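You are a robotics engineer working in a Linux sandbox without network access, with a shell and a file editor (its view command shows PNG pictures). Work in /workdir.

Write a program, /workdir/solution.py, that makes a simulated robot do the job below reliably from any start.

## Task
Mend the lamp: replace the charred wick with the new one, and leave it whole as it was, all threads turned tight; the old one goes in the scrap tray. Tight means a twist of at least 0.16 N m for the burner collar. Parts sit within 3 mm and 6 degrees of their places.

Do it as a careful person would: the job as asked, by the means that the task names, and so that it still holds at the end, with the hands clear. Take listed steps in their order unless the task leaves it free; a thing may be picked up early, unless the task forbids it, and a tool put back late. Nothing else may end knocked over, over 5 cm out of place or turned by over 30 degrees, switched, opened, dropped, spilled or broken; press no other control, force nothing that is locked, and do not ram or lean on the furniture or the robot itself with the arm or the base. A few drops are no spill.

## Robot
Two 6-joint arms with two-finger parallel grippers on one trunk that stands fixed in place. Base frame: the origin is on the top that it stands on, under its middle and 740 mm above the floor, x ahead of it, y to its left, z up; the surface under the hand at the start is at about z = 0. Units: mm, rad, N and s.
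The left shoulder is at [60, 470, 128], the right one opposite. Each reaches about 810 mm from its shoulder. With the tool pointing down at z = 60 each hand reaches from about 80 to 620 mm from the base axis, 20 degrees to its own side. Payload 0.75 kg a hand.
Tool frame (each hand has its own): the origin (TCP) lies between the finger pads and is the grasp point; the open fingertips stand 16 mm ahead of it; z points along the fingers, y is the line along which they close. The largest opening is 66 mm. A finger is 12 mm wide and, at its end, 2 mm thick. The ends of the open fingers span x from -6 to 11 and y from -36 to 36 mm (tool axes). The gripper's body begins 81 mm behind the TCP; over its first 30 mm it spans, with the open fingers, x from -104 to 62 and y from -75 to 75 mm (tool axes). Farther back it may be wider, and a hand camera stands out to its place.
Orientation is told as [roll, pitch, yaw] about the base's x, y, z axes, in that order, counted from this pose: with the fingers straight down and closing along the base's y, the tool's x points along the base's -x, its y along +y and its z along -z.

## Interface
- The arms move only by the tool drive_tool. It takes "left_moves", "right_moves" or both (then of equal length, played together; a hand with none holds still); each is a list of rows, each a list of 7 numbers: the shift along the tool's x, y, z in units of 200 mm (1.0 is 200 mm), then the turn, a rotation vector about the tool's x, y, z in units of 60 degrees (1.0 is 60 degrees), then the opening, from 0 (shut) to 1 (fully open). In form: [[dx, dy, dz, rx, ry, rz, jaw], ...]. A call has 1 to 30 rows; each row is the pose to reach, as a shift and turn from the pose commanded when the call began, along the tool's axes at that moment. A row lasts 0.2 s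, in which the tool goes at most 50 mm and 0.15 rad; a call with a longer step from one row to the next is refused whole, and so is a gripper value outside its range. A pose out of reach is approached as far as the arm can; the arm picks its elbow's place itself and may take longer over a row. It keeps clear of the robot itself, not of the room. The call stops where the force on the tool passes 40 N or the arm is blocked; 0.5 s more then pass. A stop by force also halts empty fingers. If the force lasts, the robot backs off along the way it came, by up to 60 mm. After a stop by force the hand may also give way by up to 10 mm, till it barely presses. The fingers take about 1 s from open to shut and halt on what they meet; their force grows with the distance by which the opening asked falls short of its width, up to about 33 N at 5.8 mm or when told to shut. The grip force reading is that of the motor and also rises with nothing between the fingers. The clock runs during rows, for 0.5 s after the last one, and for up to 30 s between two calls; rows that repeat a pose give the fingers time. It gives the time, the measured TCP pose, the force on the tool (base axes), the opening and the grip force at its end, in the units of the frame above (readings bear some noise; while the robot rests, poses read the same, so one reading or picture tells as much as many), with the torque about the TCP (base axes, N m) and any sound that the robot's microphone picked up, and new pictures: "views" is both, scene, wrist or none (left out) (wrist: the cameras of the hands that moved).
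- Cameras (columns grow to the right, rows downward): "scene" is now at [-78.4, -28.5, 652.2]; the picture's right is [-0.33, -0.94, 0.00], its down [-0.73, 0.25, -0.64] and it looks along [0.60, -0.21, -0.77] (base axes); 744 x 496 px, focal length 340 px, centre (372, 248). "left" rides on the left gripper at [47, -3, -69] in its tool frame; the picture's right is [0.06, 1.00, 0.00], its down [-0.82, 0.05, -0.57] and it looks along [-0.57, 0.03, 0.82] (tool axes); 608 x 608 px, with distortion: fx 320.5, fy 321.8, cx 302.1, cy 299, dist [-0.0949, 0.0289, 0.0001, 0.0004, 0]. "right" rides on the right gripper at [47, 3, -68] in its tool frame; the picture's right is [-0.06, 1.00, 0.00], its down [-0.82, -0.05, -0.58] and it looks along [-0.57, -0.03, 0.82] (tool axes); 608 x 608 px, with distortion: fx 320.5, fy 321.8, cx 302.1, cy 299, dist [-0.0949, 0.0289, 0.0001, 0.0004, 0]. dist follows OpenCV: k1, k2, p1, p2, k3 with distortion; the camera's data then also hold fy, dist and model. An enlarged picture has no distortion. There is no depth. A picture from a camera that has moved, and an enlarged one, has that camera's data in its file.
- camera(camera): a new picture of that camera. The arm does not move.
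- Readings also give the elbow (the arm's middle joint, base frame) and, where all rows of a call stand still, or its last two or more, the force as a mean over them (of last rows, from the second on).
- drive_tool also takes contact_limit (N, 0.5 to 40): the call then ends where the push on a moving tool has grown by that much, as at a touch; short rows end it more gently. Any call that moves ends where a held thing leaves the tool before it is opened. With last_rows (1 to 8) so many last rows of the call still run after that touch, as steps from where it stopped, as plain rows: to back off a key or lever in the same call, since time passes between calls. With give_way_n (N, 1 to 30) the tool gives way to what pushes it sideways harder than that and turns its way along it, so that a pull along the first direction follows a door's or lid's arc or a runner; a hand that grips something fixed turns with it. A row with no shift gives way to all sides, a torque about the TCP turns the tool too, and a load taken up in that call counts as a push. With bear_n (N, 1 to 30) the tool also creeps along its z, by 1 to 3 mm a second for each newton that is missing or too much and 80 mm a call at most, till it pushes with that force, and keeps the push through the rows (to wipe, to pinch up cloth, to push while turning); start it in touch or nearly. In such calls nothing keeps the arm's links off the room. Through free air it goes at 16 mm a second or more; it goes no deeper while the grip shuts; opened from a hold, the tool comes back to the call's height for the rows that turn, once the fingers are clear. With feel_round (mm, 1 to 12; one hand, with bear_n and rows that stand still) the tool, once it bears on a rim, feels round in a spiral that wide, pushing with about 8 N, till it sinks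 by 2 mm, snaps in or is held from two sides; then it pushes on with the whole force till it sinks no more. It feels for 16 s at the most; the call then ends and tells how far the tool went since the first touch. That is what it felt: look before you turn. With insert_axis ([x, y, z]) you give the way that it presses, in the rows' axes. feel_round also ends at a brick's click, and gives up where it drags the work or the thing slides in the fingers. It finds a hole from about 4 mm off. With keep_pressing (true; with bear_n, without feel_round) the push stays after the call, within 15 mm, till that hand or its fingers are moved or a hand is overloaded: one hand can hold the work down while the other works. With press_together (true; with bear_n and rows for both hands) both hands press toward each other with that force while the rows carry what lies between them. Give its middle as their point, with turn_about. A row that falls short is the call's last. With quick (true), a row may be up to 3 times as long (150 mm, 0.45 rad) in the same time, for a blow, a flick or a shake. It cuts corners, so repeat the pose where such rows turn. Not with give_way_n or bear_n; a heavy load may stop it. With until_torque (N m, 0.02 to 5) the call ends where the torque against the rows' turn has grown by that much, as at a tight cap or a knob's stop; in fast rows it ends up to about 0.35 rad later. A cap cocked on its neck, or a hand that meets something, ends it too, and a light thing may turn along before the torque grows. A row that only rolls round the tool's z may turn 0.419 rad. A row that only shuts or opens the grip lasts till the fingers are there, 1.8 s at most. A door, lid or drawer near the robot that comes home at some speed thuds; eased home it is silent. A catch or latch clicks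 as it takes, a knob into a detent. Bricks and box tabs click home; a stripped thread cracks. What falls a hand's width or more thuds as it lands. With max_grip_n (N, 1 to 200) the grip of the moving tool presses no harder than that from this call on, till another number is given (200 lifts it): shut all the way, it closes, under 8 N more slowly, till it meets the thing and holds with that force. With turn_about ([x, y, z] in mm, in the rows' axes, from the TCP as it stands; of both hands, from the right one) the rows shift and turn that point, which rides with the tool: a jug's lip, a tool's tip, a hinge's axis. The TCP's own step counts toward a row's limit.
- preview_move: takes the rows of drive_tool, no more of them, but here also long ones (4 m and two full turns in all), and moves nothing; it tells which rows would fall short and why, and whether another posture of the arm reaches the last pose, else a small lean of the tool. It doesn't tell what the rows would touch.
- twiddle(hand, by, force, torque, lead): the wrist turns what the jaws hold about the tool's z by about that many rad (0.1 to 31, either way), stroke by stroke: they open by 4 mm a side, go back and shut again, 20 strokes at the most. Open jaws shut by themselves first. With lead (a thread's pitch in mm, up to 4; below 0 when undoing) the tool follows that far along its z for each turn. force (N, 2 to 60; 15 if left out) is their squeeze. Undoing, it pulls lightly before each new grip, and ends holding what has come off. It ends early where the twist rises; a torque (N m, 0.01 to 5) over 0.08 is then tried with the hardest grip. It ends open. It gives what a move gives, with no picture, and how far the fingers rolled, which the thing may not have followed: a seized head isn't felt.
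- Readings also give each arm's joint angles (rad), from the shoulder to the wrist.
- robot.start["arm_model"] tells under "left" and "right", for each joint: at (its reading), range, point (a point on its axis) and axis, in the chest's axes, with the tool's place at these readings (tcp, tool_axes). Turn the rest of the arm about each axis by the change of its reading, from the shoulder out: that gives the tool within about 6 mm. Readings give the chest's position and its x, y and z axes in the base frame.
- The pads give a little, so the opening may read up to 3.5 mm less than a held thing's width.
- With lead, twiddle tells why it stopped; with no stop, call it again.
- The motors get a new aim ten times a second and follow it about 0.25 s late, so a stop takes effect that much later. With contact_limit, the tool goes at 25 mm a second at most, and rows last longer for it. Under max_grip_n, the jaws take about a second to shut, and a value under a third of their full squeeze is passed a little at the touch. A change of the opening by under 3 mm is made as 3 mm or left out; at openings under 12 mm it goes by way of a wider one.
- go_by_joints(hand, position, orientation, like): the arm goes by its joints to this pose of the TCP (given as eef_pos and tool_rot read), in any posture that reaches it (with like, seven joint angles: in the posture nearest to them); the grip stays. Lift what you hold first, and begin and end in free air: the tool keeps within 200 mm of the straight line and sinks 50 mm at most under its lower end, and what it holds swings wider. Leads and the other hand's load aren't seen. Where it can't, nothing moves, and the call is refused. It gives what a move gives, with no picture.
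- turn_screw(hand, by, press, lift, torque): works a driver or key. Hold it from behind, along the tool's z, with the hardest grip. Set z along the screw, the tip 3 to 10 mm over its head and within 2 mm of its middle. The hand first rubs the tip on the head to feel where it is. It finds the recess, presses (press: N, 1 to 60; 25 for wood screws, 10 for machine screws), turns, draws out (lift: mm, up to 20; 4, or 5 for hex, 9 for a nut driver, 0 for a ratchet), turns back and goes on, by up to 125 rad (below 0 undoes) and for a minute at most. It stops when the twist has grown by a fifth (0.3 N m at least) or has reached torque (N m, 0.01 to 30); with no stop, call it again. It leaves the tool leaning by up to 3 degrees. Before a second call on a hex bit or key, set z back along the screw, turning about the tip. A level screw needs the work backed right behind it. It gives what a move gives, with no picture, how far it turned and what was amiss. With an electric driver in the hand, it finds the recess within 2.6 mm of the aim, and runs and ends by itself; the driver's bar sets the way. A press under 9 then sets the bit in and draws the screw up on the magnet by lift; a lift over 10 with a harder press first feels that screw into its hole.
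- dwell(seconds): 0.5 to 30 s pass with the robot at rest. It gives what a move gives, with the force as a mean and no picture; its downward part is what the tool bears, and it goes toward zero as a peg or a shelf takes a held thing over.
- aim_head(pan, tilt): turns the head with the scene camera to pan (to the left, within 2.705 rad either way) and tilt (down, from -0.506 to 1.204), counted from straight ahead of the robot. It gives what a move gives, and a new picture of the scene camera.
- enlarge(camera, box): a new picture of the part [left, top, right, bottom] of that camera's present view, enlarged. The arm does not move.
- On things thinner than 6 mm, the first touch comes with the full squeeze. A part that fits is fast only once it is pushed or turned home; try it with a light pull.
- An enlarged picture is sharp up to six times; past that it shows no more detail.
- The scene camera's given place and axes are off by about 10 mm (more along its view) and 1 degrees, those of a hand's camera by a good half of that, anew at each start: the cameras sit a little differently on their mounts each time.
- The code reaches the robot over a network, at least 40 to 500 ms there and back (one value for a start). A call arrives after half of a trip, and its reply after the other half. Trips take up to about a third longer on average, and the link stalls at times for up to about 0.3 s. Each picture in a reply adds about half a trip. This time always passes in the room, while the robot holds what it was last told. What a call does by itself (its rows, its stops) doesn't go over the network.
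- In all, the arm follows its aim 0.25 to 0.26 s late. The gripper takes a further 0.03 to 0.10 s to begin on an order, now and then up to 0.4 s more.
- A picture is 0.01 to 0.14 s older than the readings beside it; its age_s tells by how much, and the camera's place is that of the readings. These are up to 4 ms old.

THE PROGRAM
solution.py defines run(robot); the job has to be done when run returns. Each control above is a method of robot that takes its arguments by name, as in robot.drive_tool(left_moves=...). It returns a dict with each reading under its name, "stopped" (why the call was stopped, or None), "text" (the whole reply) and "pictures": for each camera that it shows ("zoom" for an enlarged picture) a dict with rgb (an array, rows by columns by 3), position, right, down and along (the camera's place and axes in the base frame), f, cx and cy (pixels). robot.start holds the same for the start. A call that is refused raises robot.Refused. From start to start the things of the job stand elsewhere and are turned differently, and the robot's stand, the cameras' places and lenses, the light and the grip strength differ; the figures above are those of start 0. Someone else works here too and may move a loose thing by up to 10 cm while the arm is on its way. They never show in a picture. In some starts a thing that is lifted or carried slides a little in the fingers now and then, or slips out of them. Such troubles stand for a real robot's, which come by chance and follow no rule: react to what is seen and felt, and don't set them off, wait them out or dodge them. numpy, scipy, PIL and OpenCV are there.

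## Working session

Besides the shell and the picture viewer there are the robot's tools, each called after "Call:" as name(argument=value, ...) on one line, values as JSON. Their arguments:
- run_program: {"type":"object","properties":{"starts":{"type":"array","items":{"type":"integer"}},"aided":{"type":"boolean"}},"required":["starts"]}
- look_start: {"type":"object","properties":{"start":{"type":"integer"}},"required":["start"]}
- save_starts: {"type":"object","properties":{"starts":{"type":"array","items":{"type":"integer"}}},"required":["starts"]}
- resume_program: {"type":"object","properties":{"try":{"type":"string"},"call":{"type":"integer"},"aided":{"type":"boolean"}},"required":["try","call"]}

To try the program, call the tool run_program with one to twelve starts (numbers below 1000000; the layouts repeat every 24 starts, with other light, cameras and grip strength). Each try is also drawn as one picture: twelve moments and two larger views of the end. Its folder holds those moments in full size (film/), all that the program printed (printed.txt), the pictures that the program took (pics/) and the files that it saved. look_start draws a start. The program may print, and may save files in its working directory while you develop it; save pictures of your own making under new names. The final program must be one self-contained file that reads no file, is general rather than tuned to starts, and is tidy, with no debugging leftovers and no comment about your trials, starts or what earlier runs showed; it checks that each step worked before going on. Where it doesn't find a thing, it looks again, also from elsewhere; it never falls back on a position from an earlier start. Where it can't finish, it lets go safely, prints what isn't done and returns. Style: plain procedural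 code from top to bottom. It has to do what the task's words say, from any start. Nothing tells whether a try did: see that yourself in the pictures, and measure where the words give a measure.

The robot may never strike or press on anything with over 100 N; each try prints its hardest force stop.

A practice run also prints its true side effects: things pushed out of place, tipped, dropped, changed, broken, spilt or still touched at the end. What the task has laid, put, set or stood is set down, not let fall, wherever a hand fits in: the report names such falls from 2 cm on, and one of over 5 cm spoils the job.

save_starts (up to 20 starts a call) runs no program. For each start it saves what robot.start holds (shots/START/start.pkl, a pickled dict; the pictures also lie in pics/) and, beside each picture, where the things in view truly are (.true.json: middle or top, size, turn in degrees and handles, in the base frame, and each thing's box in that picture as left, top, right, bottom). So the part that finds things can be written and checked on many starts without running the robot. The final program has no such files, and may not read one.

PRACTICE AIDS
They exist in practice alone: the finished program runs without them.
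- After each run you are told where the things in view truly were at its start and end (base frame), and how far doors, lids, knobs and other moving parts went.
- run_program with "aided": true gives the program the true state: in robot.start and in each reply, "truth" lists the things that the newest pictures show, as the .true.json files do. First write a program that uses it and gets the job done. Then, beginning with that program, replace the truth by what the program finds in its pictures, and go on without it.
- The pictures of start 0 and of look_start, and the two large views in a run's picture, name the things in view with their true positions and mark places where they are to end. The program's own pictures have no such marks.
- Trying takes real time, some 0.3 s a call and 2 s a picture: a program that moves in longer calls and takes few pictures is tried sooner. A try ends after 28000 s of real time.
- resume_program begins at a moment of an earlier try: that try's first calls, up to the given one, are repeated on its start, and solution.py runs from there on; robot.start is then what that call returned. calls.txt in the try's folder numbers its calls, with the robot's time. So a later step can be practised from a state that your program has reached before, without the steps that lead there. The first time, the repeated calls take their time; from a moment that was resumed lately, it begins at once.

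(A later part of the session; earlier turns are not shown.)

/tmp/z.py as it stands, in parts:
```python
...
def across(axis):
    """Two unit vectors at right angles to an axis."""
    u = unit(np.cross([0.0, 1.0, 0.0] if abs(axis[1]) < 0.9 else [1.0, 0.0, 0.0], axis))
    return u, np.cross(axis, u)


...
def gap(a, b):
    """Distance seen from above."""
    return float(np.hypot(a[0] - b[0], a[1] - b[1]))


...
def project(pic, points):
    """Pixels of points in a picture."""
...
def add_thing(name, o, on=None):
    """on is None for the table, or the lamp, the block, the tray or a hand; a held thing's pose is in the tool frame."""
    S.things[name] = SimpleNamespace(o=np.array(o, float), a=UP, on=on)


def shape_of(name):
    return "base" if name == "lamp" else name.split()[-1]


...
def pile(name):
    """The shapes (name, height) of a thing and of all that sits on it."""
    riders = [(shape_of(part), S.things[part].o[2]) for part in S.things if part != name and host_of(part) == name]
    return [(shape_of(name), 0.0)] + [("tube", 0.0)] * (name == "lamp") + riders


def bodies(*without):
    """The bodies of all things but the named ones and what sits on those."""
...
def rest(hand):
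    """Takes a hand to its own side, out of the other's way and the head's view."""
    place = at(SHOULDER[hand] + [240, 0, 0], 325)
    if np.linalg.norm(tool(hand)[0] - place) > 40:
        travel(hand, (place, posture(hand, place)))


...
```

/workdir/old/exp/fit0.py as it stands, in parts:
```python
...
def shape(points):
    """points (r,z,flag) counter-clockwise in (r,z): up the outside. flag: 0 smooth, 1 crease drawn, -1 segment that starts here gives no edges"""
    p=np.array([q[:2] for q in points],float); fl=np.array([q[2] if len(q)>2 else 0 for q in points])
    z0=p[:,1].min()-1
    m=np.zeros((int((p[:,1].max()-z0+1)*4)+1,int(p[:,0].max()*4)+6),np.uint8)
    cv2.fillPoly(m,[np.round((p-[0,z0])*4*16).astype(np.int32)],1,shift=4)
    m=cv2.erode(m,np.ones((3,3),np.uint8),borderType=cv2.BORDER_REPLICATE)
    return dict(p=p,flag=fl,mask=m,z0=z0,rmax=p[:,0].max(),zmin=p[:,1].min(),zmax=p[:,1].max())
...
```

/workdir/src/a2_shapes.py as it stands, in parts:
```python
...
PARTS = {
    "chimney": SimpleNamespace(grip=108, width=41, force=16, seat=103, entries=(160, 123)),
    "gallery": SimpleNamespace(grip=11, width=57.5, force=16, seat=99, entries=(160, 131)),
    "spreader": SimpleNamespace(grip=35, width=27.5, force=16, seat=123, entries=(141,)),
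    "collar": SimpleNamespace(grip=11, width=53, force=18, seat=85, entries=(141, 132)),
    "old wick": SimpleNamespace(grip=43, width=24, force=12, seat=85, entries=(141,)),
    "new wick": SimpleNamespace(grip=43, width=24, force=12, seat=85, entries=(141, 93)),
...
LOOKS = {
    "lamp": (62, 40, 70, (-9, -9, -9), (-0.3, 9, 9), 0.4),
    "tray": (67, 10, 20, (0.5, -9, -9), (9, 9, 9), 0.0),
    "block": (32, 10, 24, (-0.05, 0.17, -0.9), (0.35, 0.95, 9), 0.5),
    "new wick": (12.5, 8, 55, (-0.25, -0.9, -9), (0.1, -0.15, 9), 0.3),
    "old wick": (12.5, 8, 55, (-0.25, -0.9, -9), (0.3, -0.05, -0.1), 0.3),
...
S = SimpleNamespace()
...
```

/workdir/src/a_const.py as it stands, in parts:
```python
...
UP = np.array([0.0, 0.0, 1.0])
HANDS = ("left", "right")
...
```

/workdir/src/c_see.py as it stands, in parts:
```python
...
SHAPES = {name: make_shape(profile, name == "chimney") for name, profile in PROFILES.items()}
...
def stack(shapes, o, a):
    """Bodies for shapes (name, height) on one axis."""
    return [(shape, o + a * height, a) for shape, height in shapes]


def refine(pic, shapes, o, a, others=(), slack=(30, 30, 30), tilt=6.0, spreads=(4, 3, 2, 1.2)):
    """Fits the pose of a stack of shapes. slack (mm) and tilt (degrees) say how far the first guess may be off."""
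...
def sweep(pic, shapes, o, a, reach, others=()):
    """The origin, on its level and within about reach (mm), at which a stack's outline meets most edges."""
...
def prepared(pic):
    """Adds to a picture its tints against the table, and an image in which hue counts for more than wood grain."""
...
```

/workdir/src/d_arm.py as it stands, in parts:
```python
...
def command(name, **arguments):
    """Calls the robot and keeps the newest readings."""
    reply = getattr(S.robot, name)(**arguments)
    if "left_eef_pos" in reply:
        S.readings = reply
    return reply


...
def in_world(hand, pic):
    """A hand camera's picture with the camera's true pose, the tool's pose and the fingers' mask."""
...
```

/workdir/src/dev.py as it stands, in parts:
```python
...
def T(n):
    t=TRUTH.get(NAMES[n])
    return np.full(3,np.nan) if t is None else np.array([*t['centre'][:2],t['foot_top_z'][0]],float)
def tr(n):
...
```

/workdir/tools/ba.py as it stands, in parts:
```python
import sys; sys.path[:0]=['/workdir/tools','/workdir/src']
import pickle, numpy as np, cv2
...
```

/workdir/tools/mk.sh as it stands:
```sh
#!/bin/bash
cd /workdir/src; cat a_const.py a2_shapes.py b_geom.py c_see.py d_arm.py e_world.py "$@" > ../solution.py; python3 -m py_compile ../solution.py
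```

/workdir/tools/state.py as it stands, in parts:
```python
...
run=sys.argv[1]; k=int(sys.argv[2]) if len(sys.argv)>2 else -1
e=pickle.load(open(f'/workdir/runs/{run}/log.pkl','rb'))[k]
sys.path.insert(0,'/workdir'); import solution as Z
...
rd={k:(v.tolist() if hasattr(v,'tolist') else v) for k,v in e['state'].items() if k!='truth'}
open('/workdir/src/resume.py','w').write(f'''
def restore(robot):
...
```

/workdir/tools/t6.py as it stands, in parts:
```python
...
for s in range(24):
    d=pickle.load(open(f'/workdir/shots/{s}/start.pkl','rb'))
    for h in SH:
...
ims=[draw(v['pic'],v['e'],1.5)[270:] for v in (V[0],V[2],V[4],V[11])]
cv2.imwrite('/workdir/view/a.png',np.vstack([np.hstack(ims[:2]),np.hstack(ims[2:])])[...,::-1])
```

Call:
run_program(starts=[24,25,26,27,28,29,30,31,32,33,34,35], aided=true)

```text
start 24: the program ran to its end; ended at 12 s after 10 calls; force stops 0; side effects: none; picture: runs/013_start24/film.png
truly, at the start (base frame, mm): oil lamp base middle [338.0, 31.0, 71.0], turned -83.0 degrees; new wick middle [381.0, -114.0, 28.0], turned 149.0 degrees; flame spreader middle [338.0, 31.0, 142.0], turned -83.0 degrees; chimney gallery middle [338.0, 31.0, 111.0], turned -84.0 degrees; glass chimney middle [338.0, 31.0, 178.0], turned -84.0 degrees; burner collar middle [338.0, 31.0, 108.0], turned -83.0 degrees; charred wick middle [338.0, 31.0, 113.0], turned -83.0 degrees; scrap tray top [282.0, -198.0, 4.0], turned -94.0 degrees; scrap tray middle [282.0, -198.0, 15.0], turned -94.0 degrees; spreader block middle [400.0, 220.0, 12.0], turned -90.0 degrees; lamp leaflet middle [596.0, -1.0, 133.0], turned -99.0 degrees
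truly, at the end (base frame, mm): oil lamp base middle [338.0, 31.0, 71.0], turned -83.0 degrees; new wick middle [381.0, -114.0, 28.0], turned 149.0 degrees; flame spreader middle [338.0, 31.0, 142.0], turned -83.0 degrees; chimney gallery middle [338.0, 31.0, 111.0], turned -84.0 degrees; glass chimney middle [338.0, 31.0, 178.0], turned -84.0 degrees; burner collar middle [338.0, 31.0, 108.0], turned -83.0 degrees; charred wick middle [338.0, 31.0, 113.0], turned -83.0 degrees; scrap tray top [282.0, -198.0, 4.0], turned -94.0 degrees; spreader block middle [400.0, 220.0, 12.0], turned -90.0 degrees; scrap tray middle [282.0, -198.0, 15.0], turned -94.0 degrees
['stopped', 'text', 't', 'left_eef_pos', 'left_tool_rot', 'left_wrist_force', 'left_torque', 'left_grip_width', 'left_finger_force', 'left_joint angles', 'left_elbow', 'right_eef_pos', 'right_tool_rot', 'right_wrist_force', 'right_torque', 'right_grip_width', 'right_finger_force', 'right_joint angles', 'right_elbow', 'chest position', 'chest axes', 'head pan, tilt', 'truth', 'pictures']

start 25: the program ran to its end; ended at 7 s after 9 calls; force stops 0; side effects: none; picture: runs/013_start25/film.png
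truly, at the start (base frame, mm): oil lamp base middle [238.0, 98.0, 71.0], turned -91.0 degrees; new wick middle [168.0, -67.0, 28.0], turned -29.0 degrees; flame spreader middle [238.0, 98.0, 142.0], turned -91.0 degrees; chimney gallery middle [238.0, 98.0, 111.0], turned -91.0 degrees; glass chimney middle [238.0, 98.0, 178.0], turned -91.0 degrees; burner collar middle [238.0, 98.0, 108.0], turned -91.0 degrees; charred wick middle [238.0, 98.0, 113.0], turned -91.0 degrees; scrap tray top [349.0, -234.0, 4.0], turned -94.0 degrees; spreader block middle [350.0, 220.0, 12.0], turned -90.0 degrees; lamp leaflet middle [578.0, 92.0, 133.0], turned -81.0 degrees; scrap tray middle [349.0, -234.0, 15.0], turned -94.0 degrees
truly, at the end (base frame, mm): oil lamp base middle [238.0, 98.0, 71.0], turned -91.0 degrees; new wick middle [168.0, -67.0, 28.0], turned -29.0 degrees; flame spreader middle [238.0, 98.0, 142.0], turned -91.0 degrees; chimney gallery middle [238.0, 98.0, 111.0], turned -91.0 degrees; glass chimney middle [238.0, 98.0, 178.0], turned -91.0 degrees; burner collar middle [238.0, 98.0, 108.0], turned -91.0 degrees; charred wick middle [238.0, 98.0, 113.0], turned -91.0 degrees; scrap tray top [349.0, -234.0, 4.0], turned -94.0 degrees; scrap tray middle [349.0, -234.0, 15.0], turned -94.0 degrees; spreader block middle [350.0, 220.0, 12.0], turned -90.0 degrees
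['stopped', 'text', 't', 'left_eef_pos', 'left_tool_rot', 'left_wrist_force', 'left_torque', 'left_grip_width', 'left_finger_force', 'left_joint angles', 'left_elbow', 'right_eef_pos', 'right_tool_rot', 'right_wrist_force', 'right_torque', 'right_grip_width', 'right_finger_force', 'right_joint angles', 'right_elbow', 'chest position', 'chest axes', 'head pan, tilt', 'truth', 'pictures']

start 26: the program ran to its end; ended at 15 s after 10 calls; force stops 0; side effects: none; picture: runs/013_start26/film.png
truly, at the start (base frame, mm): oil lamp base middle [231.0, 56.0, 71.0], turned -86.0 degrees; new wick middle [254.0, -74.0, 28.0], turned 91.0 degrees; flame spreader middle [231.0, 56.0, 142.0], turned -86.0 degrees; chimney gallery middle [231.0, 56.0, 111.0], turned -86.0 degrees; glass chimney middle [231.0, 56.0, 178.0], turned -86.0 degrees; burner collar middle [231.0, 56.0, 108.0], turned -86.0 degrees; charred wick middle [231.0, 56.0, 113.0], turned -86.0 degrees; scrap tray top [230.0, -264.0, 4.0], turned -115.0 degrees; spreader block middle [350.0, 220.0, 12.0], turned -90.0 degrees; scrap tray middle [230.0, -264.0, 15.0], turned -115.0 degrees; lamp leaflet middle [617.0, -32.0, 133.0], turned -87.0 degrees
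truly, at the end (base frame, mm): oil lamp base middle [231.0, 56.0, 71.0], turned -86.0 degrees; new wick middle [254.0, -74.0, 28.0], turned 91.0 degrees; flame spreader middle [231.0, 56.0, 142.0], turned -86.0 degrees; chimney gallery middle [231.0, 56.0, 111.0], turned -86.0 degrees; glass chimney middle [231.0, 56.0, 178.0], turned -86.0 degrees; burner collar middle [231.0, 56.0, 108.0], turned -86.0 degrees; charred wick middle [231.0, 56.0, 113.0], turned -86.0 degrees; scrap tray top [230.0, -264.0, 4.0], turned -115.0 degrees; scrap tray middle [230.0, -264.0, 15.0], turned -115.0 degrees; spreader block middle [350.0, 220.0, 12.0], turned -90.0 degrees
['stopped', 'text', 't', 'left_eef_pos', 'left_tool_rot', 'left_wrist_force', 'left_torque', 'left_grip_width', 'left_finger_force', 'left_joint angles', 'left_elbow', 'right_eef_pos', 'right_tool_rot', 'right_wrist_force', 'right_torque', 'right_grip_width', 'right_finger_force', 'right_joint angles', 'right_elbow', 'chest position', 'chest axes', 'head pan, tilt', 'truth', 'pictures']

start 27: the program ran to its end; ended at 6 s after 9 calls; force stops 0; side effects: none; picture: runs/013_start27/film.png
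truly, at the start (base frame, mm): oil lamp base middle [249.0, 171.0, 71.0], turned -119.0 degrees; new wick middle [436.0, 161.0, 28.0], turned -55.0 degrees; flame spreader middle [249.0, 171.0, 142.0], turned -119.0 degrees; chimney gallery middle [249.0, 171.0, 111.0], turned -119.0 degrees; glass chimney middle [249.0, 171.0, 178.0], turned -119.0 degrees; burner collar middle [249.0, 171.0, 108.0], turned -119.0 degrees; charred wick middle [249.0, 171.0, 113.0], turned -119.0 degrees; scrap tray top [321.0, -200.0, 4.0], turned -105.0 degrees; spreader block middle [400.0, 270.0, 12.0], turned -90.0 degrees; scrap tray middle [321.0, -200.0, 15.0], turned -105.0 degrees; lamp leaflet middle [631.0, 149.0, 133.0], turned -92.0 degrees
truly, at the end (base frame, mm): oil lamp base middle [249.0, 171.0, 71.0], turned -119.0 degrees; new wick middle [436.0, 161.0, 28.0], turned -55.0 degrees; flame spreader middle [249.0, 171.0, 142.0], turned -119.0 degrees; chimney gallery middle [249.0, 171.0, 111.0], turned -119.0 degrees; glass chimney middle [249.0, 171.0, 178.0], turned -119.0 degrees; burner collar middle [249.0, 171.0, 108.0], turned -119.0 degrees; charred wick middle [249.0, 171.0, 113.0], turned -119.0 degrees; scrap tray top [321.0, -200.0, 4.0], turned -105.0 degrees; spreader block middle [400.0, 270.0, 12.0], turned -90.0 degrees; scrap tray middle [321.0, -200.0, 15.0], turned -105.0 degrees
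['stopped', 'text', 't', 'left_eef_pos', 'left_tool_rot', 'left_wrist_force', 'left_torque', 'left_grip_width', 'left_finger_force', 'left_joint angles', 'left_elbow', 'right_eef_pos', 'right_tool_rot', 'right_wrist_force', 'right_torque', 'right_grip_width', 'right_finger_force', 'right_joint angles', 'right_elbow', 'chest position', 'chest axes', 'head pan, tilt', 'truth', 'pictures']

start 28: the program ran to its end; ended at 10 s after 9 calls; force stops 0; side effects: none; picture: runs/013_start28/film.png
truly, at the start (base frame, mm): oil lamp base middle [319.0, 123.0, 71.0], turned -92.0 degrees; new wick middle [457.0, -30.0, 28.0], turned 14.0 degrees; flame spreader middle [319.0, 123.0, 142.0], turned -92.0 degrees; chimney gallery middle [319.0, 123.0, 111.0], turned -92.0 degrees; glass chimney middle [319.0, 123.0, 178.0], turned -92.0 degrees; burner collar middle [319.0, 123.0, 108.0], turned -92.0 degrees; charred wick middle [319.0, 123.0, 113.0], turned -92.0 degrees; scrap tray top [327.0, -202.0, 4.0], turned -108.0 degrees; spreader block middle [400.0, 270.0, 12.0], turned -90.0 degrees; lamp leaflet middle [616.0, 230.0, 133.0], turned -88.0 degrees; scrap tray middle [327.0, -202.0, 15.0], turned -108.0 degrees
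truly, at the end (base frame, mm): oil lamp base middle [319.0, 123.0, 71.0], turned -92.0 degrees; new wick middle [457.0, -30.0, 28.0], turned 14.0 degrees; flame spreader middle [319.0, 123.0, 142.0], turned -92.0 degrees; chimney gallery middle [319.0, 123.0, 111.0], turned -92.0 degrees; glass chimney middle [319.0, 123.0, 178.0], turned -92.0 degrees; burner collar middle [319.0, 123.0, 108.0], turned -92.0 degrees; charred wick middle [319.0, 123.0, 113.0], turned -92.0 degrees; scrap tray top [327.0, -202.0, 4.0], turned -108.0 degrees; spreader block middle [400.0, 270.0, 12.0], turned -90.0 degrees; scrap tray middle [327.0, -202.0, 15.0], turned -108.0 degrees
['stopped', 'text', 't', 'left_eef_pos', 'left_tool_rot', 'left_wrist_force', 'left_torque', 'left_grip_width', 'left_finger_force', 'left_joint angles', 'left_elbow', 'right_eef_pos', 'right_tool_rot', 'right_wrist_force', 'right_torque', 'right_grip_width', 'right_finger_force', 'right_joint angles', 'right_elbow', 'chest position', 'chest axes', 'head pan, tilt', 'truth', 'pictures']

start 29: the program ran to its end; ended at 9 s after 9 calls; force stops 0; side effects: none; picture: runs/013_start29/film.png
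truly, at the start (base frame, mm): oil lamp base middle [333.0, 107.0, 71.0], turned -45.0 degrees; new wick middle [102.0, -67.0, 28.0], turned -57.0 degrees; flame spreader middle [333.0, 107.0, 142.0], turned -45.0 degrees; chimney gallery middle [333.0, 107.0, 111.0], turned -45.0 degrees; glass chimney middle [333.0, 107.0, 178.0], turned -45.0 degrees; burner collar middle [333.0, 107.0, 108.0], turned -45.0 degrees; charred wick middle [333.0, 107.0, 113.0], turned -45.0 degrees; scrap tray top [340.0, -149.0, 4.0], turned -116.0 degrees; spreader block middle [350.0, 270.0, 12.0], turned -90.0 degrees; lamp leaflet middle [590.0, 96.0, 133.0], turned -97.0 degrees
truly, at the end (base frame, mm): oil lamp base middle [333.0, 107.0, 71.0], turned -45.0 degrees; new wick middle [102.0, -67.0, 28.0], turned -57.0 degrees; flame spreader middle [333.0, 107.0, 142.0], turned -45.0 degrees; chimney gallery middle [333.0, 107.0, 111.0], turned -45.0 degrees; glass chimney middle [333.0, 107.0, 178.0], turned -45.0 degrees; burner collar middle [333.0, 107.0, 108.0], turned -45.0 degrees; charred wick middle [333.0, 107.0, 113.0], turned -45.0 degrees; scrap tray top [340.0, -149.0, 4.0], turned -116.0 degrees; spreader block middle [350.0, 270.0, 12.0], turned -90.0 degrees
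['stopped', 'text', 't', 'left_eef_pos', 'left_tool_rot', 'left_wrist_force', 'left_torque', 'left_grip_width', 'left_finger_force', 'left_joint angles', 'left_elbow', 'right_eef_pos', 'right_tool_rot', 'right_wrist_force', 'right_torque', 'right_grip_width', 'right_finger_force', 'right_joint angles', 'right_elbow', 'chest position', 'chest axes', 'head pan, tilt', 'truth', 'pictures']

start 30: the program ran to its end; ended at 9 s after 9 calls; force stops 0; side effects: none; picture: runs/013_start30/film.png
truly, at the start (base frame, mm): oil lamp base middle [318.0, 91.0, 71.0], turned -105.0 degrees; new wick middle [237.0, -103.0, 28.0], turned 163.0 degrees; flame spreader middle [318.0, 91.0, 142.0], turned -105.0 degrees; chimney gallery middle [318.0, 91.0, 111.0], turned -105.0 degrees; glass chimney middle [318.0, 91.0, 178.0], turned -105.0 degrees; burner collar middle [318.0, 91.0, 108.0], turned -105.0 degrees; charred wick middle [318.0, 91.0, 113.0], turned -105.0 degrees; scrap tray top [359.0, -104.0, 4.0], turned -125.0 degrees; spreader block middle [400.0, 270.0, 12.0], turned -90.0 degrees; lamp leaflet middle [655.0, 223.0, 133.0], turned -87.0 degrees; scrap tray middle [359.0, -104.0, 15.0], turned -125.0 degrees
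truly, at the end (base frame, mm): oil lamp base middle [318.0, 91.0, 71.0], turned -105.0 degrees; new wick middle [237.0, -103.0, 28.0], turned 163.0 degrees; flame spreader middle [318.0, 91.0, 142.0], turned -105.0 degrees; chimney gallery middle [318.0, 91.0, 111.0], turned -105.0 degrees; glass chimney middle [318.0, 91.0, 178.0], turned -105.0 degrees; burner collar middle [318.0, 91.0, 108.0], turned -105.0 degrees; charred wick middle [318.0, 91.0, 113.0], turned -105.0 degrees; scrap tray top [359.0, -104.0, 4.0], turned -125.0 degrees; spreader block middle [400.0, 270.0, 12.0], turned -90.0 degrees
['stopped', 'text', 't', 'left_eef_pos', 'left_tool_rot', 'left_wrist_force', 'left_torque', 'left_grip_width', 'left_finger_force', 'left_joint angles', 'left_elbow', 'right_eef_pos', 'right_tool_rot', 'right_wrist_force', 'right_torque', 'right_grip_width', 'right_finger_force', 'right_joint angles', 'right_elbow', 'chest position', 'chest axes', 'head pan, tilt', 'truth', 'pictures']

start 31: the program ran to its end; ended at 8 s after 10 calls; force stops 0; side effects: none; picture: runs/013_start31/film.png
truly, at the start (base frame, mm): oil lamp base middle [357.0, -43.0, 71.0], turned -111.0 degrees; new wick middle [83.0, -75.0, 28.0], turned 112.0 degrees; flame spreader middle [357.0, -43.0, 142.0], turned -111.0 degrees; chimney gallery middle [357.0, -43.0, 111.0], turned -111.0 degrees; glass chimney middle [357.0, -43.0, 178.0], turned -111.0 degrees; burner collar middle [357.0, -43.0, 108.0], turned -111.0 degrees; charred wick middle [357.0, -43.0, 113.0], turned -111.0 degrees; scrap tray top [356.0, -233.0, 4.0], turned -61.0 degrees; scrap tray middle [356.0, -233.0, 15.0], turned -61.0 degrees; spreader block middle [350.0, 170.0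, 12.0], turned -90.0 degrees
truly, at the end (base frame, mm): oil lamp base middle [357.0, -43.0, 71.0], turned -111.0 degrees; new wick middle [83.0, -75.0, 28.0], turned 112.0 degrees; flame spreader middle [357.0, -43.0, 142.0], turned -111.0 degrees; chimney gallery middle [357.0, -43.0, 111.0], turned -111.0 degrees; glass chimney middle [357.0, -43.0, 178.0], turned -111.0 degrees; burner collar middle [357.0, -43.0, 108.0], turned -111.0 degrees; charred wick middle [357.0, -43.0, 113.0], turned -111.0 degrees; scrap tray top [356.0, -233.0, 4.0], turned -61.0 degrees; scrap tray middle [356.0, -233.0, 15.0], turned -61.0 degrees; spreader block middle [350.0, 170.0, 12.0], turned -90.0 degrees
['stopped', 'text', 't', 'left_eef_pos', 'left_tool_rot', 'left_wrist_force', 'left_torque', 'left_grip_width', 'left_finger_force', 'left_joint angles', 'left_elbow', 'right_eef_pos', 'right_tool_rot', 'right_wrist_force', 'right_torque', 'right_grip_width', 'right_finger_force', 'right_joint angles', 'right_elbow', 'chest position', 'chest axes', 'head pan, tilt', 'truth', 'pictures']

start 32: the program ran to its end; ended at 12 s after 10 calls; force stops 0; side effects: none; picture: runs/013_start32/film.png
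truly, at the start (base frame, mm): oil lamp base middle [281.0, 49.0, 71.0], turned -79.0 degrees; new wick middle [410.0, 48.0, 28.0], turned -156.0 degrees; flame spreader middle [281.0, 49.0, 142.0], turned -79.0 degrees; chimney gallery middle [281.0, 49.0, 111.0], turned -79.0 degrees; glass chimney middle [281.0, 49.0, 178.0], turned -79.0 degrees; burner collar middle [281.0, 49.0, 108.0], turned -79.0 degrees; charred wick middle [281.0, 49.0, 113.0], turned -79.0 degrees; scrap tray top [250.0, -228.0, 4.0], turned -93.0 degrees; scrap tray middle [250.0, -228.0, 15.0], turned -93.0 degrees; spreader block middle [400.0, 270.0, 12.0], turned -90.0 degrees; lamp leaflet middle [613.0, 206.0, 133.0], turned -105.0 degrees
truly, at the end (base frame, mm): oil lamp base middle [281.0, 49.0, 71.0], turned -79.0 degrees; new wick middle [410.0, 48.0, 28.0], turned -156.0 degrees; flame spreader middle [281.0, 49.0, 142.0], turned -79.0 degrees; chimney gallery middle [281.0, 49.0, 111.0], turned -79.0 degrees; glass chimney middle [281.0, 49.0, 178.0], turned -79.0 degrees; burner collar middle [281.0, 49.0, 108.0], turned -79.0 degrees; charred wick middle [281.0, 49.0, 113.0], turned -79.0 degrees; scrap tray top [250.0, -228.0, 4.0], turned -93.0 degrees; spreader block middle [400.0, 270.0, 12.0], turned -90.0 degrees; scrap tray middle [250.0, -228.0, 15.0], turned -93.0 degrees
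['stopped', 'text', 't', 'left_eef_pos', 'left_tool_rot', 'left_wrist_force', 'left_torque', 'left_grip_width', 'left_finger_force', 'left_joint angles', 'left_elbow', 'right_eef_pos', 'right_tool_rot', 'right_wrist_force', 'right_torque', 'right_grip_width', 'right_finger_force', 'right_joint angles', 'right_elbow', 'chest position', 'chest axes', 'head pan, tilt', 'truth', 'pictures']

start 33: the program ran to its end; ended at 16 s after 10 calls; force stops 0; side effects: none; picture: runs/013_start33/film.png
truly, at the start (base frame, mm): oil lamp base middle [364.0, 78.0, 71.0], turned -107.0 degrees; new wick middle [284.0, -104.0, 28.0], turned -133.0 degrees; flame spreader middle [364.0, 78.0, 142.0], turned -107.0 degrees; chimney gallery middle [364.0, 78.0, 111.0], turned -107.0 degrees; glass chimney middle [364.0, 78.0, 178.0], turned -107.0 degrees; burner collar middle [364.0, 78.0, 108.0], turned -107.0 degrees; charred wick middle [364.0, 78.0, 113.0], turned -107.0 degrees; scrap tray top [415.0, -138.0, 4.0], turned -100.0 degrees; scrap tray middle [415.0, -138.0, 15.0], turned -100.0 degrees; spreader block middle [400.0, 270.0, 12.0], turned -90.0 degrees; lamp leaflet middle [609.0, 237.0, 133.0], turned -93.0 degrees
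truly, at the end (base frame, mm): oil lamp base middle [364.0, 78.0, 71.0], turned -107.0 degrees; new wick middle [284.0, -104.0, 28.0], turned -133.0 degrees; flame spreader middle [364.0, 78.0, 142.0], turned -107.0 degrees; chimney gallery middle [364.0, 78.0, 111.0], turned -107.0 degrees; glass chimney middle [364.0, 78.0, 178.0], turned -107.0 degrees; burner collar middle [364.0, 78.0, 108.0], turned -107.0 degrees; charred wick middle [364.0, 78.0, 113.0], turned -107.0 degrees; scrap tray top [415.0, -138.0, 4.0], turned -100.0 degrees; spreader block middle [400.0, 270.0, 12.0], turned -90.0 degrees
['stopped', 'text', 't', 'left_eef_pos', 'left_tool_rot', 'left_wrist_force', 'left_torque', 'left_grip_width', 'left_finger_force', 'left_joint angles', 'left_elbow', 'right_eef_pos', 'right_tool_rot', 'right_wrist_force', 'right_torque', 'right_grip_width', 'right_finger_force', 'right_joint angles', 'right_elbow', 'chest position', 'chest axes', 'head pan, tilt', 'truth', 'pictures']

start 34: the program ran to its end; ended at 9 s after 9 calls; force stops 0; side effects: none; picture: runs/013_start34/film.png
truly, at the start (base frame, mm): oil lamp base middle [373.0, 137.0, 71.0], turned -91.0 degrees; new wick middle [387.0, 21.0, 28.0], turned 48.0 degrees; flame spreader middle [373.0, 137.0, 142.0], turned -91.0 degrees; chimney gallery middle [373.0, 137.0, 111.0], turned -91.0 degrees; glass chimney middle [373.0, 137.0, 178.0], turned -91.0 degrees; burner collar middle [373.0, 137.0, 108.0], turned -91.0 degrees; charred wick middle [373.0, 137.0, 113.0], turned -91.0 degrees; scrap tray top [405.0, -115.0, 4.0], turned -76.0 degrees; spreader block middle [400.0, 270.0, 12.0], turned -90.0 degrees; lamp leaflet middle [620.0, 132.0, 133.0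], turned -89.0 degrees; scrap tray middle [405.0, -115.0, 15.0], turned -76.0 degrees
truly, at the end (base frame, mm): oil lamp base middle [373.0, 137.0, 71.0], turned -91.0 degrees; new wick middle [387.0, 21.0, 28.0], turned 48.0 degrees; flame spreader middle [373.0, 137.0, 142.0], turned -91.0 degrees; chimney gallery middle [373.0, 137.0, 111.0], turned -91.0 degrees; glass chimney middle [373.0, 137.0, 178.0], turned -91.0 degrees; burner collar middle [373.0, 137.0, 108.0], turned -91.0 degrees; charred wick middle [373.0, 137.0, 113.0], turned -91.0 degrees; scrap tray top [405.0, -115.0, 4.0], turned -76.0 degrees; spreader block middle [400.0, 270.0, 12.0], turned -90.0 degrees
['stopped', 'text', 't', 'left_eef_pos', 'left_tool_rot', 'left_wrist_force', 'left_torque', 'left_grip_width', 'left_finger_force', 'left_joint angles', 'left_elbow', 'right_eef_pos', 'right_tool_rot', 'right_wrist_force', 'right_torque', 'right_grip_width', 'right_finger_force', 'right_joint angles', 'right_elbow', 'chest position', 'chest axes', 'head pan, tilt', 'truth', 'pictures']

start 35: the program ran to its end; ended at 11 s after 10 calls; force stops 0; side effects: none; picture: runs/013_start35/film.png
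truly, at the start (base frame, mm): oil lamp base middle [255.0, 101.0, 71.0], turned -69.0 degrees; new wick middle [216.0, -132.0, 28.0], turned 77.0 degrees; flame spreader middle [255.0, 101.0, 142.0], turned -69.0 degrees; chimney gallery middle [255.0, 101.0, 111.0], turned -69.0 degrees; glass chimney middle [255.0, 101.0, 178.0], turned -69.0 degrees; burner collar middle [255.0, 101.0, 108.0], turned -69.0 degrees; charred wick middle [255.0, 101.0, 113.0], turned -69.0 degrees; scrap tray top [396.0, -194.0, 4.0], turned -98.0 degrees; spreader block middle [300.0, 270.0, 12.0], turned -90.0 degrees; lamp leaflet middle [539.0, 197.0, 133.0], turned -95.0 degrees; scrap tray middle [396.0, -194.0, 15.0], turned -98.0 degrees
truly, at the end (base frame, mm): oil lamp base middle [255.0, 101.0, 71.0], turned -69.0 degrees; new wick middle [216.0, -132.0, 28.0], turned 77.0 degrees; flame spreader middle [255.0, 101.0, 142.0], turned -69.0 degrees; chimney gallery middle [255.0, 101.0, 111.0], turned -69.0 degrees; glass chimney middle [255.0, 101.0, 178.0], turned -69.0 degrees; burner collar middle [255.0, 101.0, 108.0], turned -69.0 degrees; charred wick middle [255.0, 101.0, 113.0], turned -69.0 degrees; scrap tray top [396.0, -194.0, 4.0], turned -98.0 degrees; spreader block middle [300.0, 270.0, 12.0], turned -90.0 degrees; scrap tray middle [396.0, -194.0, 15.0], turned -98.0 degrees; lamp leaflet middle [539.0, 197.0, 133.0], turned -95.0 degrees
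['stopped', 'text', 't', 'left_eef_pos', 'left_tool_rot', 'left_wrist_force', 'left_torque', 'left_grip_width', 'left_finger_force', 'left_joint angles', 'left_elbow', 'right_eef_pos', 'right_tool_rot', 'right_wrist_force', 'right_torque', 'right_grip_width', 'right_finger_force', 'right_joint angles', 'right_elbow', 'chest position', 'chest axes', 'head pan, tilt', 'truth', 'pictures']
```

```bash
cd /workdir; cat > src/f_find.py <<'E'


# ---------------------------------------------------------------- finding things

def ring(radius, z, count=16):
    angle = np.arange(count) * 2 * np.pi / count
    return np.column_stack([radius * np.cos(angle), radius * np.sin(angle), np.full(count, float(z))])


def sample(pic, image, points):
    """An image's values at the pixels of points; 0 outside the picture."""
    x, y = np.moveaxis(np.round(project(pic, points)).astype(int), -1, 0)
    rows, columns = image.shape
    return image[np.clip(y, 0, rows - 1), np.clip(x, 0, columns - 1)] * ((x >= 0) & (x < columns) & (y >= 0) & (y < rows))


def grid(middle, reach, step):
    ticks = np.arange(-reach, reach + 0.01, step)
    return middle + np.stack(np.meshgrid(ticks, ticks, 0.0, indexing="ij"), -1)[:, :, 0]


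def coloured(pic, low, high, others):
    """+1 where a pixel's tints lie within bounds, -1 where not, and 0 where fingers or other bodies are in the way."""
    sign = np.where(((pic["tint"] > low) & (pic["tint"] < high)).all(2), 1, -1).astype(np.float32)
    for name, o, a in others:
        points = o + np.vstack([ring(r + 2, z) for r, z in SHAPES[name].p]) @ np.array([*across(a), a])
        if not SHAPES[name].clear and ((points - pic["position"]) @ pic["along"]).min() > 10:
            cv2.fillConvexPoly(sign, cv2.convexHull(np.clip(project(pic, points), -2e4, 2e4).astype(np.int32)), 0)
    return sign if pic.get("fingers") is None else sign * (pic["fingers"] == 0)


def likely_places(pic, name, near, reach):
    """The few places (score, origin) on the level of near where a picture has a patch of a thing's colour and size."""
    radius, bottom, top, low, high, _ = LOOKS[name]
    sign = coloured(pic, low, high, bodies(name))
    places = grid(near, reach, max(3.0, reach / 80))
    inside = np.vstack([ring(share * radius, z, 8) for share in (0.5, 0.85) for z in np.linspace(bottom, top, 3)])
    outside = ring(1.15 * radius + 7, (bottom + top) / 2, 24)
    score = (sum(sample(pic, sign, places + point) for point in inside) / len(inside)
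             - sum(sample(pic, sign, places + point) for point in outside) / len(outside))
    score = cv2.GaussianBlur(score, (0, 0), 1.0)
    found = []
    while len(found) < 4 and score.max() > 0.45:
        best = places[np.unravel_index(score.argmax(), score.shape)]
        found.append((float(score.max()), best))
        score[np.linalg.norm(places - best, axis=2) < radius + 20] = 0
    return found


def fit_thing(pic, name, o, reach=0.0, sure=True):
    """Fits a thing that stands near o; unless sure, the camera's own height and lean are still in doubt."""
    shapes, others = pile(name), bodies(name)
    if reach:
        o = sweep(pic, shapes, o, UP, reach, others)
    if sure:
        return refine(pic, shapes, o, UP, others, (20, 20, 0.7), 0.3, (3, 2, 1.2))
    return refine(pic, shapes, o, UP, others, (30, 30, 25), 4.0, (9, 7, 5, 4, 3, 2, 1.5, 1.2))


def enlarged_scene(name, o):
    top = SHAPES[shape_of(name)].top
    half = np.clip(1.7 * max(top, 2 * LOOKS[name][0]) * S.scene["f"] / np.linalg.norm(o - S.scene["position"]) / 2, 42, 99)
    half = np.array([1.5 * half, half])
    middle = np.clip(project(S.scene, o + UP * top / 2), half, np.array(S.scene["rgb"].shape[1::-1]) - half - 1)
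    box = [int(v) for v in (*(middle - half), *(middle + half))]
    return prepared(command("enlarge", camera="scene", box=box)["pictures"]["zoom"])


def pick_out(pic, name, near, reach, sure=True):
    """The fit of a thing within reach of near in a picture, or None."""
    best = None
    for score, o in likely_places(pic, name, near, reach):
        if name == "tray":
            return SimpleNamespace(o=o, a=UP, quality=score)
        view = enlarged_scene(name, o) if pic is S.scene else pic
        fit = fit_thing(view, name, o, 12 + SHAPES[shape_of(name)].top / 6, sure)
        if fit.quality > (best.quality if best else LOOKS[name][5]):
            best = fit
        if best and best.quality > LOOKS[name][5] + 0.12:
            break
    return best


def find_leaflet():
    """The leaflet's foot (middle, the way it faces, half its length), from where its white first meets the table."""
    places = grid(np.array([600.0, 100.0, 0.0]), 450, 3.0)[70:170]
    white = sample(S.scene, coloured(S.scene, (-9, -9, 0.1), (9, -0.3, 9), bodies()), places) > 0
    white = cv2.morphologyEx(white.astype(np.uint8), cv2.MORPH_OPEN, np.ones((3, 3), np.uint8))
    columns = np.flatnonzero(white.any(0))
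    foot = places[white.argmax(0)[columns], columns]
    best = foot[:0], None
    for angle in np.radians(np.arange(-40, 41)):
        front = -np.array([np.cos(angle), np.sin(angle), 0.0])
        close = np.abs((foot @ front)[:, None] - foot @ front) < 4
        if len(foot) and close.sum(1).max() > len(best[0]):
            best = foot[close[close.sum(1).argmax()]], front
    foot, front = best
    if len(foot) > 30:
        S.leaflet = (foot[0] + foot[-1]) / 2, front, max(220.0, 430 - gap(foot[0], foot[-1]) / 2)


def look_from_head():
    for hand in HANDS:
        rest(hand)
    S.scene = prepared(command("aim_head", pan=0.0, tilt=1.0)["pictures"]["scene"])
E
cat > tools/lib.py <<'E'
import sys,pickle,numpy as np,cv2,types,glob,copy
sys.path.insert(0,'/workdir/tools')
np.set_printoptions(suppress=True,precision=2,linewidth=200)
CORE=['a_const.py','a2_shapes.py','b_geom.py','c_see.py','d_arm.py','e_world.py','f_find.py']
def build(*files):
    import os
    files=files or [f for f in CORE+['g_handle.py','h_job.py'] if os.path.exists('/workdir/src/'+f)]
    Z=types.ModuleType('Z')
    src=''.join(open('/workdir/src/'+f).read() for f in files)
    open('/tmp/z.py','w').write(src)
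    exec(compile(src,'/tmp/z.py','exec'),Z.__dict__); return Z
NAMES={'lamp':'oil lamp base','tray':'scrap tray','block':'spreader block','new wick':'new wick','old wick':'charred wick','chimney':'glass chimney','gallery':'chimney gallery','collar':'burner collar','spreader':'flame spreader'}
def T(e,n):
    t=e['truth'].get(NAMES[n])
    return np.full(3,np.nan) if t is None else np.array([*t['centre'][:2],t['foot_top_z'][0]],float)
def rdir(run): return sorted(glob.glob(f'/workdir/runs/{run}*'))[-1]
def load(run): return pickle.load(open(rdir(run)+'/log.pkl','rb'))
def raw(e):
    c,p=next(iter(e['pics'].items())); return dict(p,rgb=cv2.imdecode(p['rgb'],1)) if p['rgb'].ndim<3 else p
def enter(Z,e):
    """state as it was at this call; returns its picture"""
    vars(Z.S).update(copy.deepcopy(e['S'])); Z.S.readings=e['state']; Z.S.scene=None
    if not e['pics']: return None
    h=e['kw'].get('camera','scene')
    if h=='scene': return Z.prepared(raw(e))
    pic=Z.in_world(h,raw(e)); Z.S.arm[h].q=pic['q']; return pic
def overlay(pic,e,w=None,scale=1,box=None,text=''):
    im=cv2.resize(pic['rgb'],None,fx=scale,fy=scale,interpolation=cv2.INTER_CUBIC).copy()
    for i,(x,y) in enumerate(e['uv'] if e else []):
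        c=(255,0,255) if w is None else ((0,255,0) if w[i]>.3 else (255,0,0))
        cv2.circle(im,(int(((x+.5)*scale-.5)*16),int(((y+.5)*scale-.5)*16)),14,c,-1,cv2.LINE_AA,4)
    if box is not None: im=im[int(box[1]*scale):int(box[3]*scale),int(box[0]*scale):int(box[2]*scale)].copy()
    cv2.putText(im,text,(3,20),0,.7,(0,255,255),2,cv2.LINE_AA)
    return im
def sheet(ims,cols,w,out='/workdir/view/a.png'):
    ims=[cv2.resize(i,(w,int(i.shape[0]*w/i.shape[1])),interpolation=cv2.INTER_AREA) for i in ims]
    H=max(i.shape[0] for i in ims); rows=(len(ims)+cols-1)//cols
    M=np.zeros((H*rows,w*cols,3),np.uint8)
    for k,i in enumerate(ims): M[(k//cols)*H:(k//cols)*H+i.shape[0],(k%cols)*w:(k%cols+1)*w]=i
    cv2.imwrite(out,M[...,::-1])
def shot(s):
    import json
    th={}
    for c in ('scene','left','right'):
        for t in json.load(open(f'/workdir/shots/{s}/pics/000_{c}.true.json'))['things']:
            if 'centre' in t: th[t['name']]=t
    return pickle.load(open(f'/workdir/shots/{s}/start.pkl','rb')),th
E
cat > tools/s1.py <<'E'
from lib import *
import time
Z=build(); S=Z.S; ims=[]
for s in range(24,36):
    L=load(f'013_start{s}'); e=[e for e in L if e['name']=='aim_head'][0]
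    sc=enter(Z,e); S.scene=sc; e['truth']=L[-1]['truth']
    zs={x['tag']:Z.prepared(raw(x)) for x in L if x['name']=='enlarge'}
    out=[]; t=time.time()
    for n in ('lamp','tray','block','new wick'):
        c=Z.likely_places(sc,n,np.array([300,50,0.]),400)
        o=c[0][1] if c else None; q=0
        if c and n in zs:
            Z.add_thing(n,o)
            if n=='lamp':
                for p in ('old wick','collar','spreader','gallery','chimney'): Z.add_thing(p,[0,0,Z.PARTS[p].seat],'lamp')
            f=Z.fit_thing(zs[n],n,o,12+Z.SHAPES[Z.shape_of(n)].top/6,n!='lamp'); q=f.quality; o=f.o
            if s<28: ims.append(overlay(zs[n],f.edges,f.weights))
        if c: Z.add_thing(n,o)
        out.append('%s %s %s q%.2f %s'%(n[:3],np.round([x[0] for x in c],1),c and (c[0][1]-T(e,n))[:2].round(),q,c and (o-T(e,n)).round()))
    Z.find_leaflet(); lf=e['truth'].get('lamp leaflet')
    print(s,' | '.join(out),'| leaf',S.leaflet and (S.leaflet[0][:2].round(),round(np.degrees(np.arctan2(-S.leaflet[1][1],-S.leaflet[1][0]))-90),round(S.leaflet[2])),lf and (lf['centre'][:2],lf['yaw']),'%.1fs'%(time.time()-t))
sheet(ims,6,320)
E
cd tools; python3 s1.py; cat ../runs/013_start2[456]/say.txt
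```

```text
24 lam [1.5 1.2] [-3.  9.] q0.55 [ 5.  6. -0.] | tra [1.4 0.7 0.5] [18. -2.] q0.00 [18. -2.  0.] | blo [1.1 1.  0.8 0.7] [20. 10.] q0.20 [33. 20. -0.] | new [0.9 0.9 0.8 0.8] [159. -76.] q0.27 [168. -53.  -0.] | leaf (array([514.,  22.]), -97, 221) ([596.0, -1.0], -99.0) 0.8s
25 lam [1.4 1.2 1.1 0.5] [-8. 22.] q0.53 [-6. 23. -0.] | tra [1.5 0.7] [ 6. 24.] q0.00 [ 6. 24.  0.] | blo [1.1 0.5 0.5 0.5] [10. 25.] q0.69 [-8. 26.  0.] | new [1.  0.9 0.9 0.8] [-3. 22.] q0.66 [-3. 21. -0.] | leaf (array([484., 109.]), -80, 220) ([578.0, 92.0], -81.0) 0.8s
26 lam [1.4 1.1 0.7] [-16.  -1.] q0.50 [ -6.   0. -14.] | tra [1.5 0.7] [-10.  -1.] q0.00 [-10.  -1.   0.] | blo [1.1 0.5 0.5] [ 5. -5.] q0.17 [ 17. -22.   0.] | new [1.  0.9 0.8 0.7] [-19.   4.] q0.63 [-15.   1.  -0.] | leaf (array([506., -36.]), -88, 224) ([617.0, -32.0], -87.0) 0.8s
27 lam [1.4 1.1] [ -9. -11.] q0.53 [-2. -6. -5.] | tra [1.5 0.7] [  4. -10.] q0.00 [  4. -10.   0.] | blo [1.  1.  0.9 0.9] [-485. -345.] q0.00 [-485. -345.    0.] | new [1.  0.9 0.8 0.8] [ 149. -221.] q0.00 [ 149. -221.    0.] | leaf (array([538., 146.]), -92, 224) ([631.0, 149.0], -92.0) 0.7s
28 lam [1.4 1.1] [1. 7.] q0.55 [ 8.  8. -7.] | tra [1.5 0.7 0.5] [8. 7.] q0.00 [8. 7. 0.] | blo [1.1 1.1 1.  0.8] [-480. -330.] q0.00 [-480. -330.    0.] | new [0.9 0.9 0.9 0.6] [153.  70.] q0.34 [155.  88.  -0.] | leaf (array([531., 236.]), -88, 224) ([616.0, 230.0], -88.0) 0.8s
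29 lam [1.4 1.1] [-8. -7.] q0.53 [ 3. -6. -8.] | tra [1.5 0.7] [nan nan] q0.00 [nan nan nan] | blo [0.9 0.6 0.6 0.6] [5. 0.] q0.72 [-2. -9.  0.] | new [1.  0.9 0.8 0.7] [-7. -3.] q0.66 [ 0. -4. -0.] | leaf (array([496.,  96.]), -97, 229) ([590.0, 96.0], -97.0) 0.8s
30 lam [1.4 1.1] [-8.  4.] q0.53 [-5.  1.  3.] | tra [1.5 0.7 0.5] [ 1. -1.] q0.00 [ 1. -1.  0.] | blo [1.  0.9 0.9 0.8] [-500. -200.] q0.00 [-500. -200.    0.] | new [1.  0.9 0.9 0.8] [393. 123.] q0.00 [393. 123.   0.] | leaf (array([573., 216.]), -86, 227) ([655.0, 223.0], -87.0) 0.8s
31 lam [1.5 0.7] [  8. -17.] q0.57 [ 22. -18. -11.] | tra [1.4 0.7 0.5] [ 24. -12.] q0.00 [ 24. -12.   0.] | blo [1.  0.6 0.6] [ 35. -20.] q0.18 [ 45. -26.  -0.] | new [0.9 0.8 0.7 0.7] [ 17. -15.] q0.61 [ 17. -14.  -1.] | leaf (array([522., 139.]), -96, 258) None 0.8s
32 lam [1.5 0.9] [ -6. -14.] q0.53 [  2. -15.  -4.] | tra [1.5 0.7] [  5. -17.] q0.00 [  5. -17.   0.] | blo [1.  0.9 0.8 0.8] [ 25. -20.] q0.18 [ 35. -25.  -0.] | new [0.7 0.7 0.6 0.6] [115. -43.] q0.27 [134. -46.  -0.] | leaf (array([530., 210.]), -105, 224) ([613.0, 206.0], -105.0) 0.8s
33 lam [1.4 0.5] [ 1. 27.] q0.57 [ 6. 24.  3.] | tra [1.5 0.7 0.5] [15. 23.] q0.00 [15. 23.  0.] | blo [1.1 1.1 0.9 0.9] [-475. -315.] q0.00 [-475. -315.    0.] | new [1.  0.9 0.8 0.6] [ 1. 24.] q0.66 [ 8. 22. -0.] | leaf (array([536., 276.]), -93, 220) ([609.0, 237.0], -93.0) 0.8s
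34 lam [1.4 1.1] [-13.   8.] q0.54 [-3.  7. -4.] | tra [1.5 0.7 0.5] [10.  5.] q0.00 [10.  5.  0.] | blo [1.2 1.1 1.  1. ] [-485. -205.] q0.00 [-485. -205.    0.] | new [0.9 0.9 0.9 0.7] [223. -86.] q0.00 [223. -86.   0.] | leaf (array([525., 142.]), -88, 223) ([620.0, 132.0], -89.0) 0.7s
35 lam [1.4 1.1 0.9] [10. -1.] q0.51 [20. -0. -6.] | tra [1.5 0.7] [29. -1.] q0.00 [29. -1.  0.] | blo [1.1 0.8 0.6 0.6] [35.  0.] q0.19 [46. 13. -0.] | new [1.  0.9 0.8 0.8] [14.  2.] q0.66 [21. -0. -0.] | leaf (array([468., 211.]), -94, 220) ([539.0, 197.0], -95.0) 0.9s
[1 0s] left 0.82 [ 48.76  -3.68 -70.23]
[2 0s] right 0.83 [ 49.82  -1.67 -68.55]
[4 5s] left 0.81 [ 48.76  -3.67 -70.22]
[6 9s] right 0.81 [ 49.83  -1.67 -68.58]
[1 0s] left 0.76 [ 55.98  -4.71 -78.13]
[2 0s] right 0.78 [ 52.44  -2.89 -67.69]
[4 4s] left 0.74 [ 56.    -4.63 -78.17]
[5 4s] right 0.79 [ 52.44  -2.88 -67.7 ]
[1 0s] left 0.81 [ 50.23   0.22 -77.22]
[2 0s] right 0.79 [ 45.74   7.26 -67.91]
[4 5s] left 0.78 [ 50.24   0.23 -77.21]
[6 10s] right 0.75 [ 45.73   7.25 -67.95]
```

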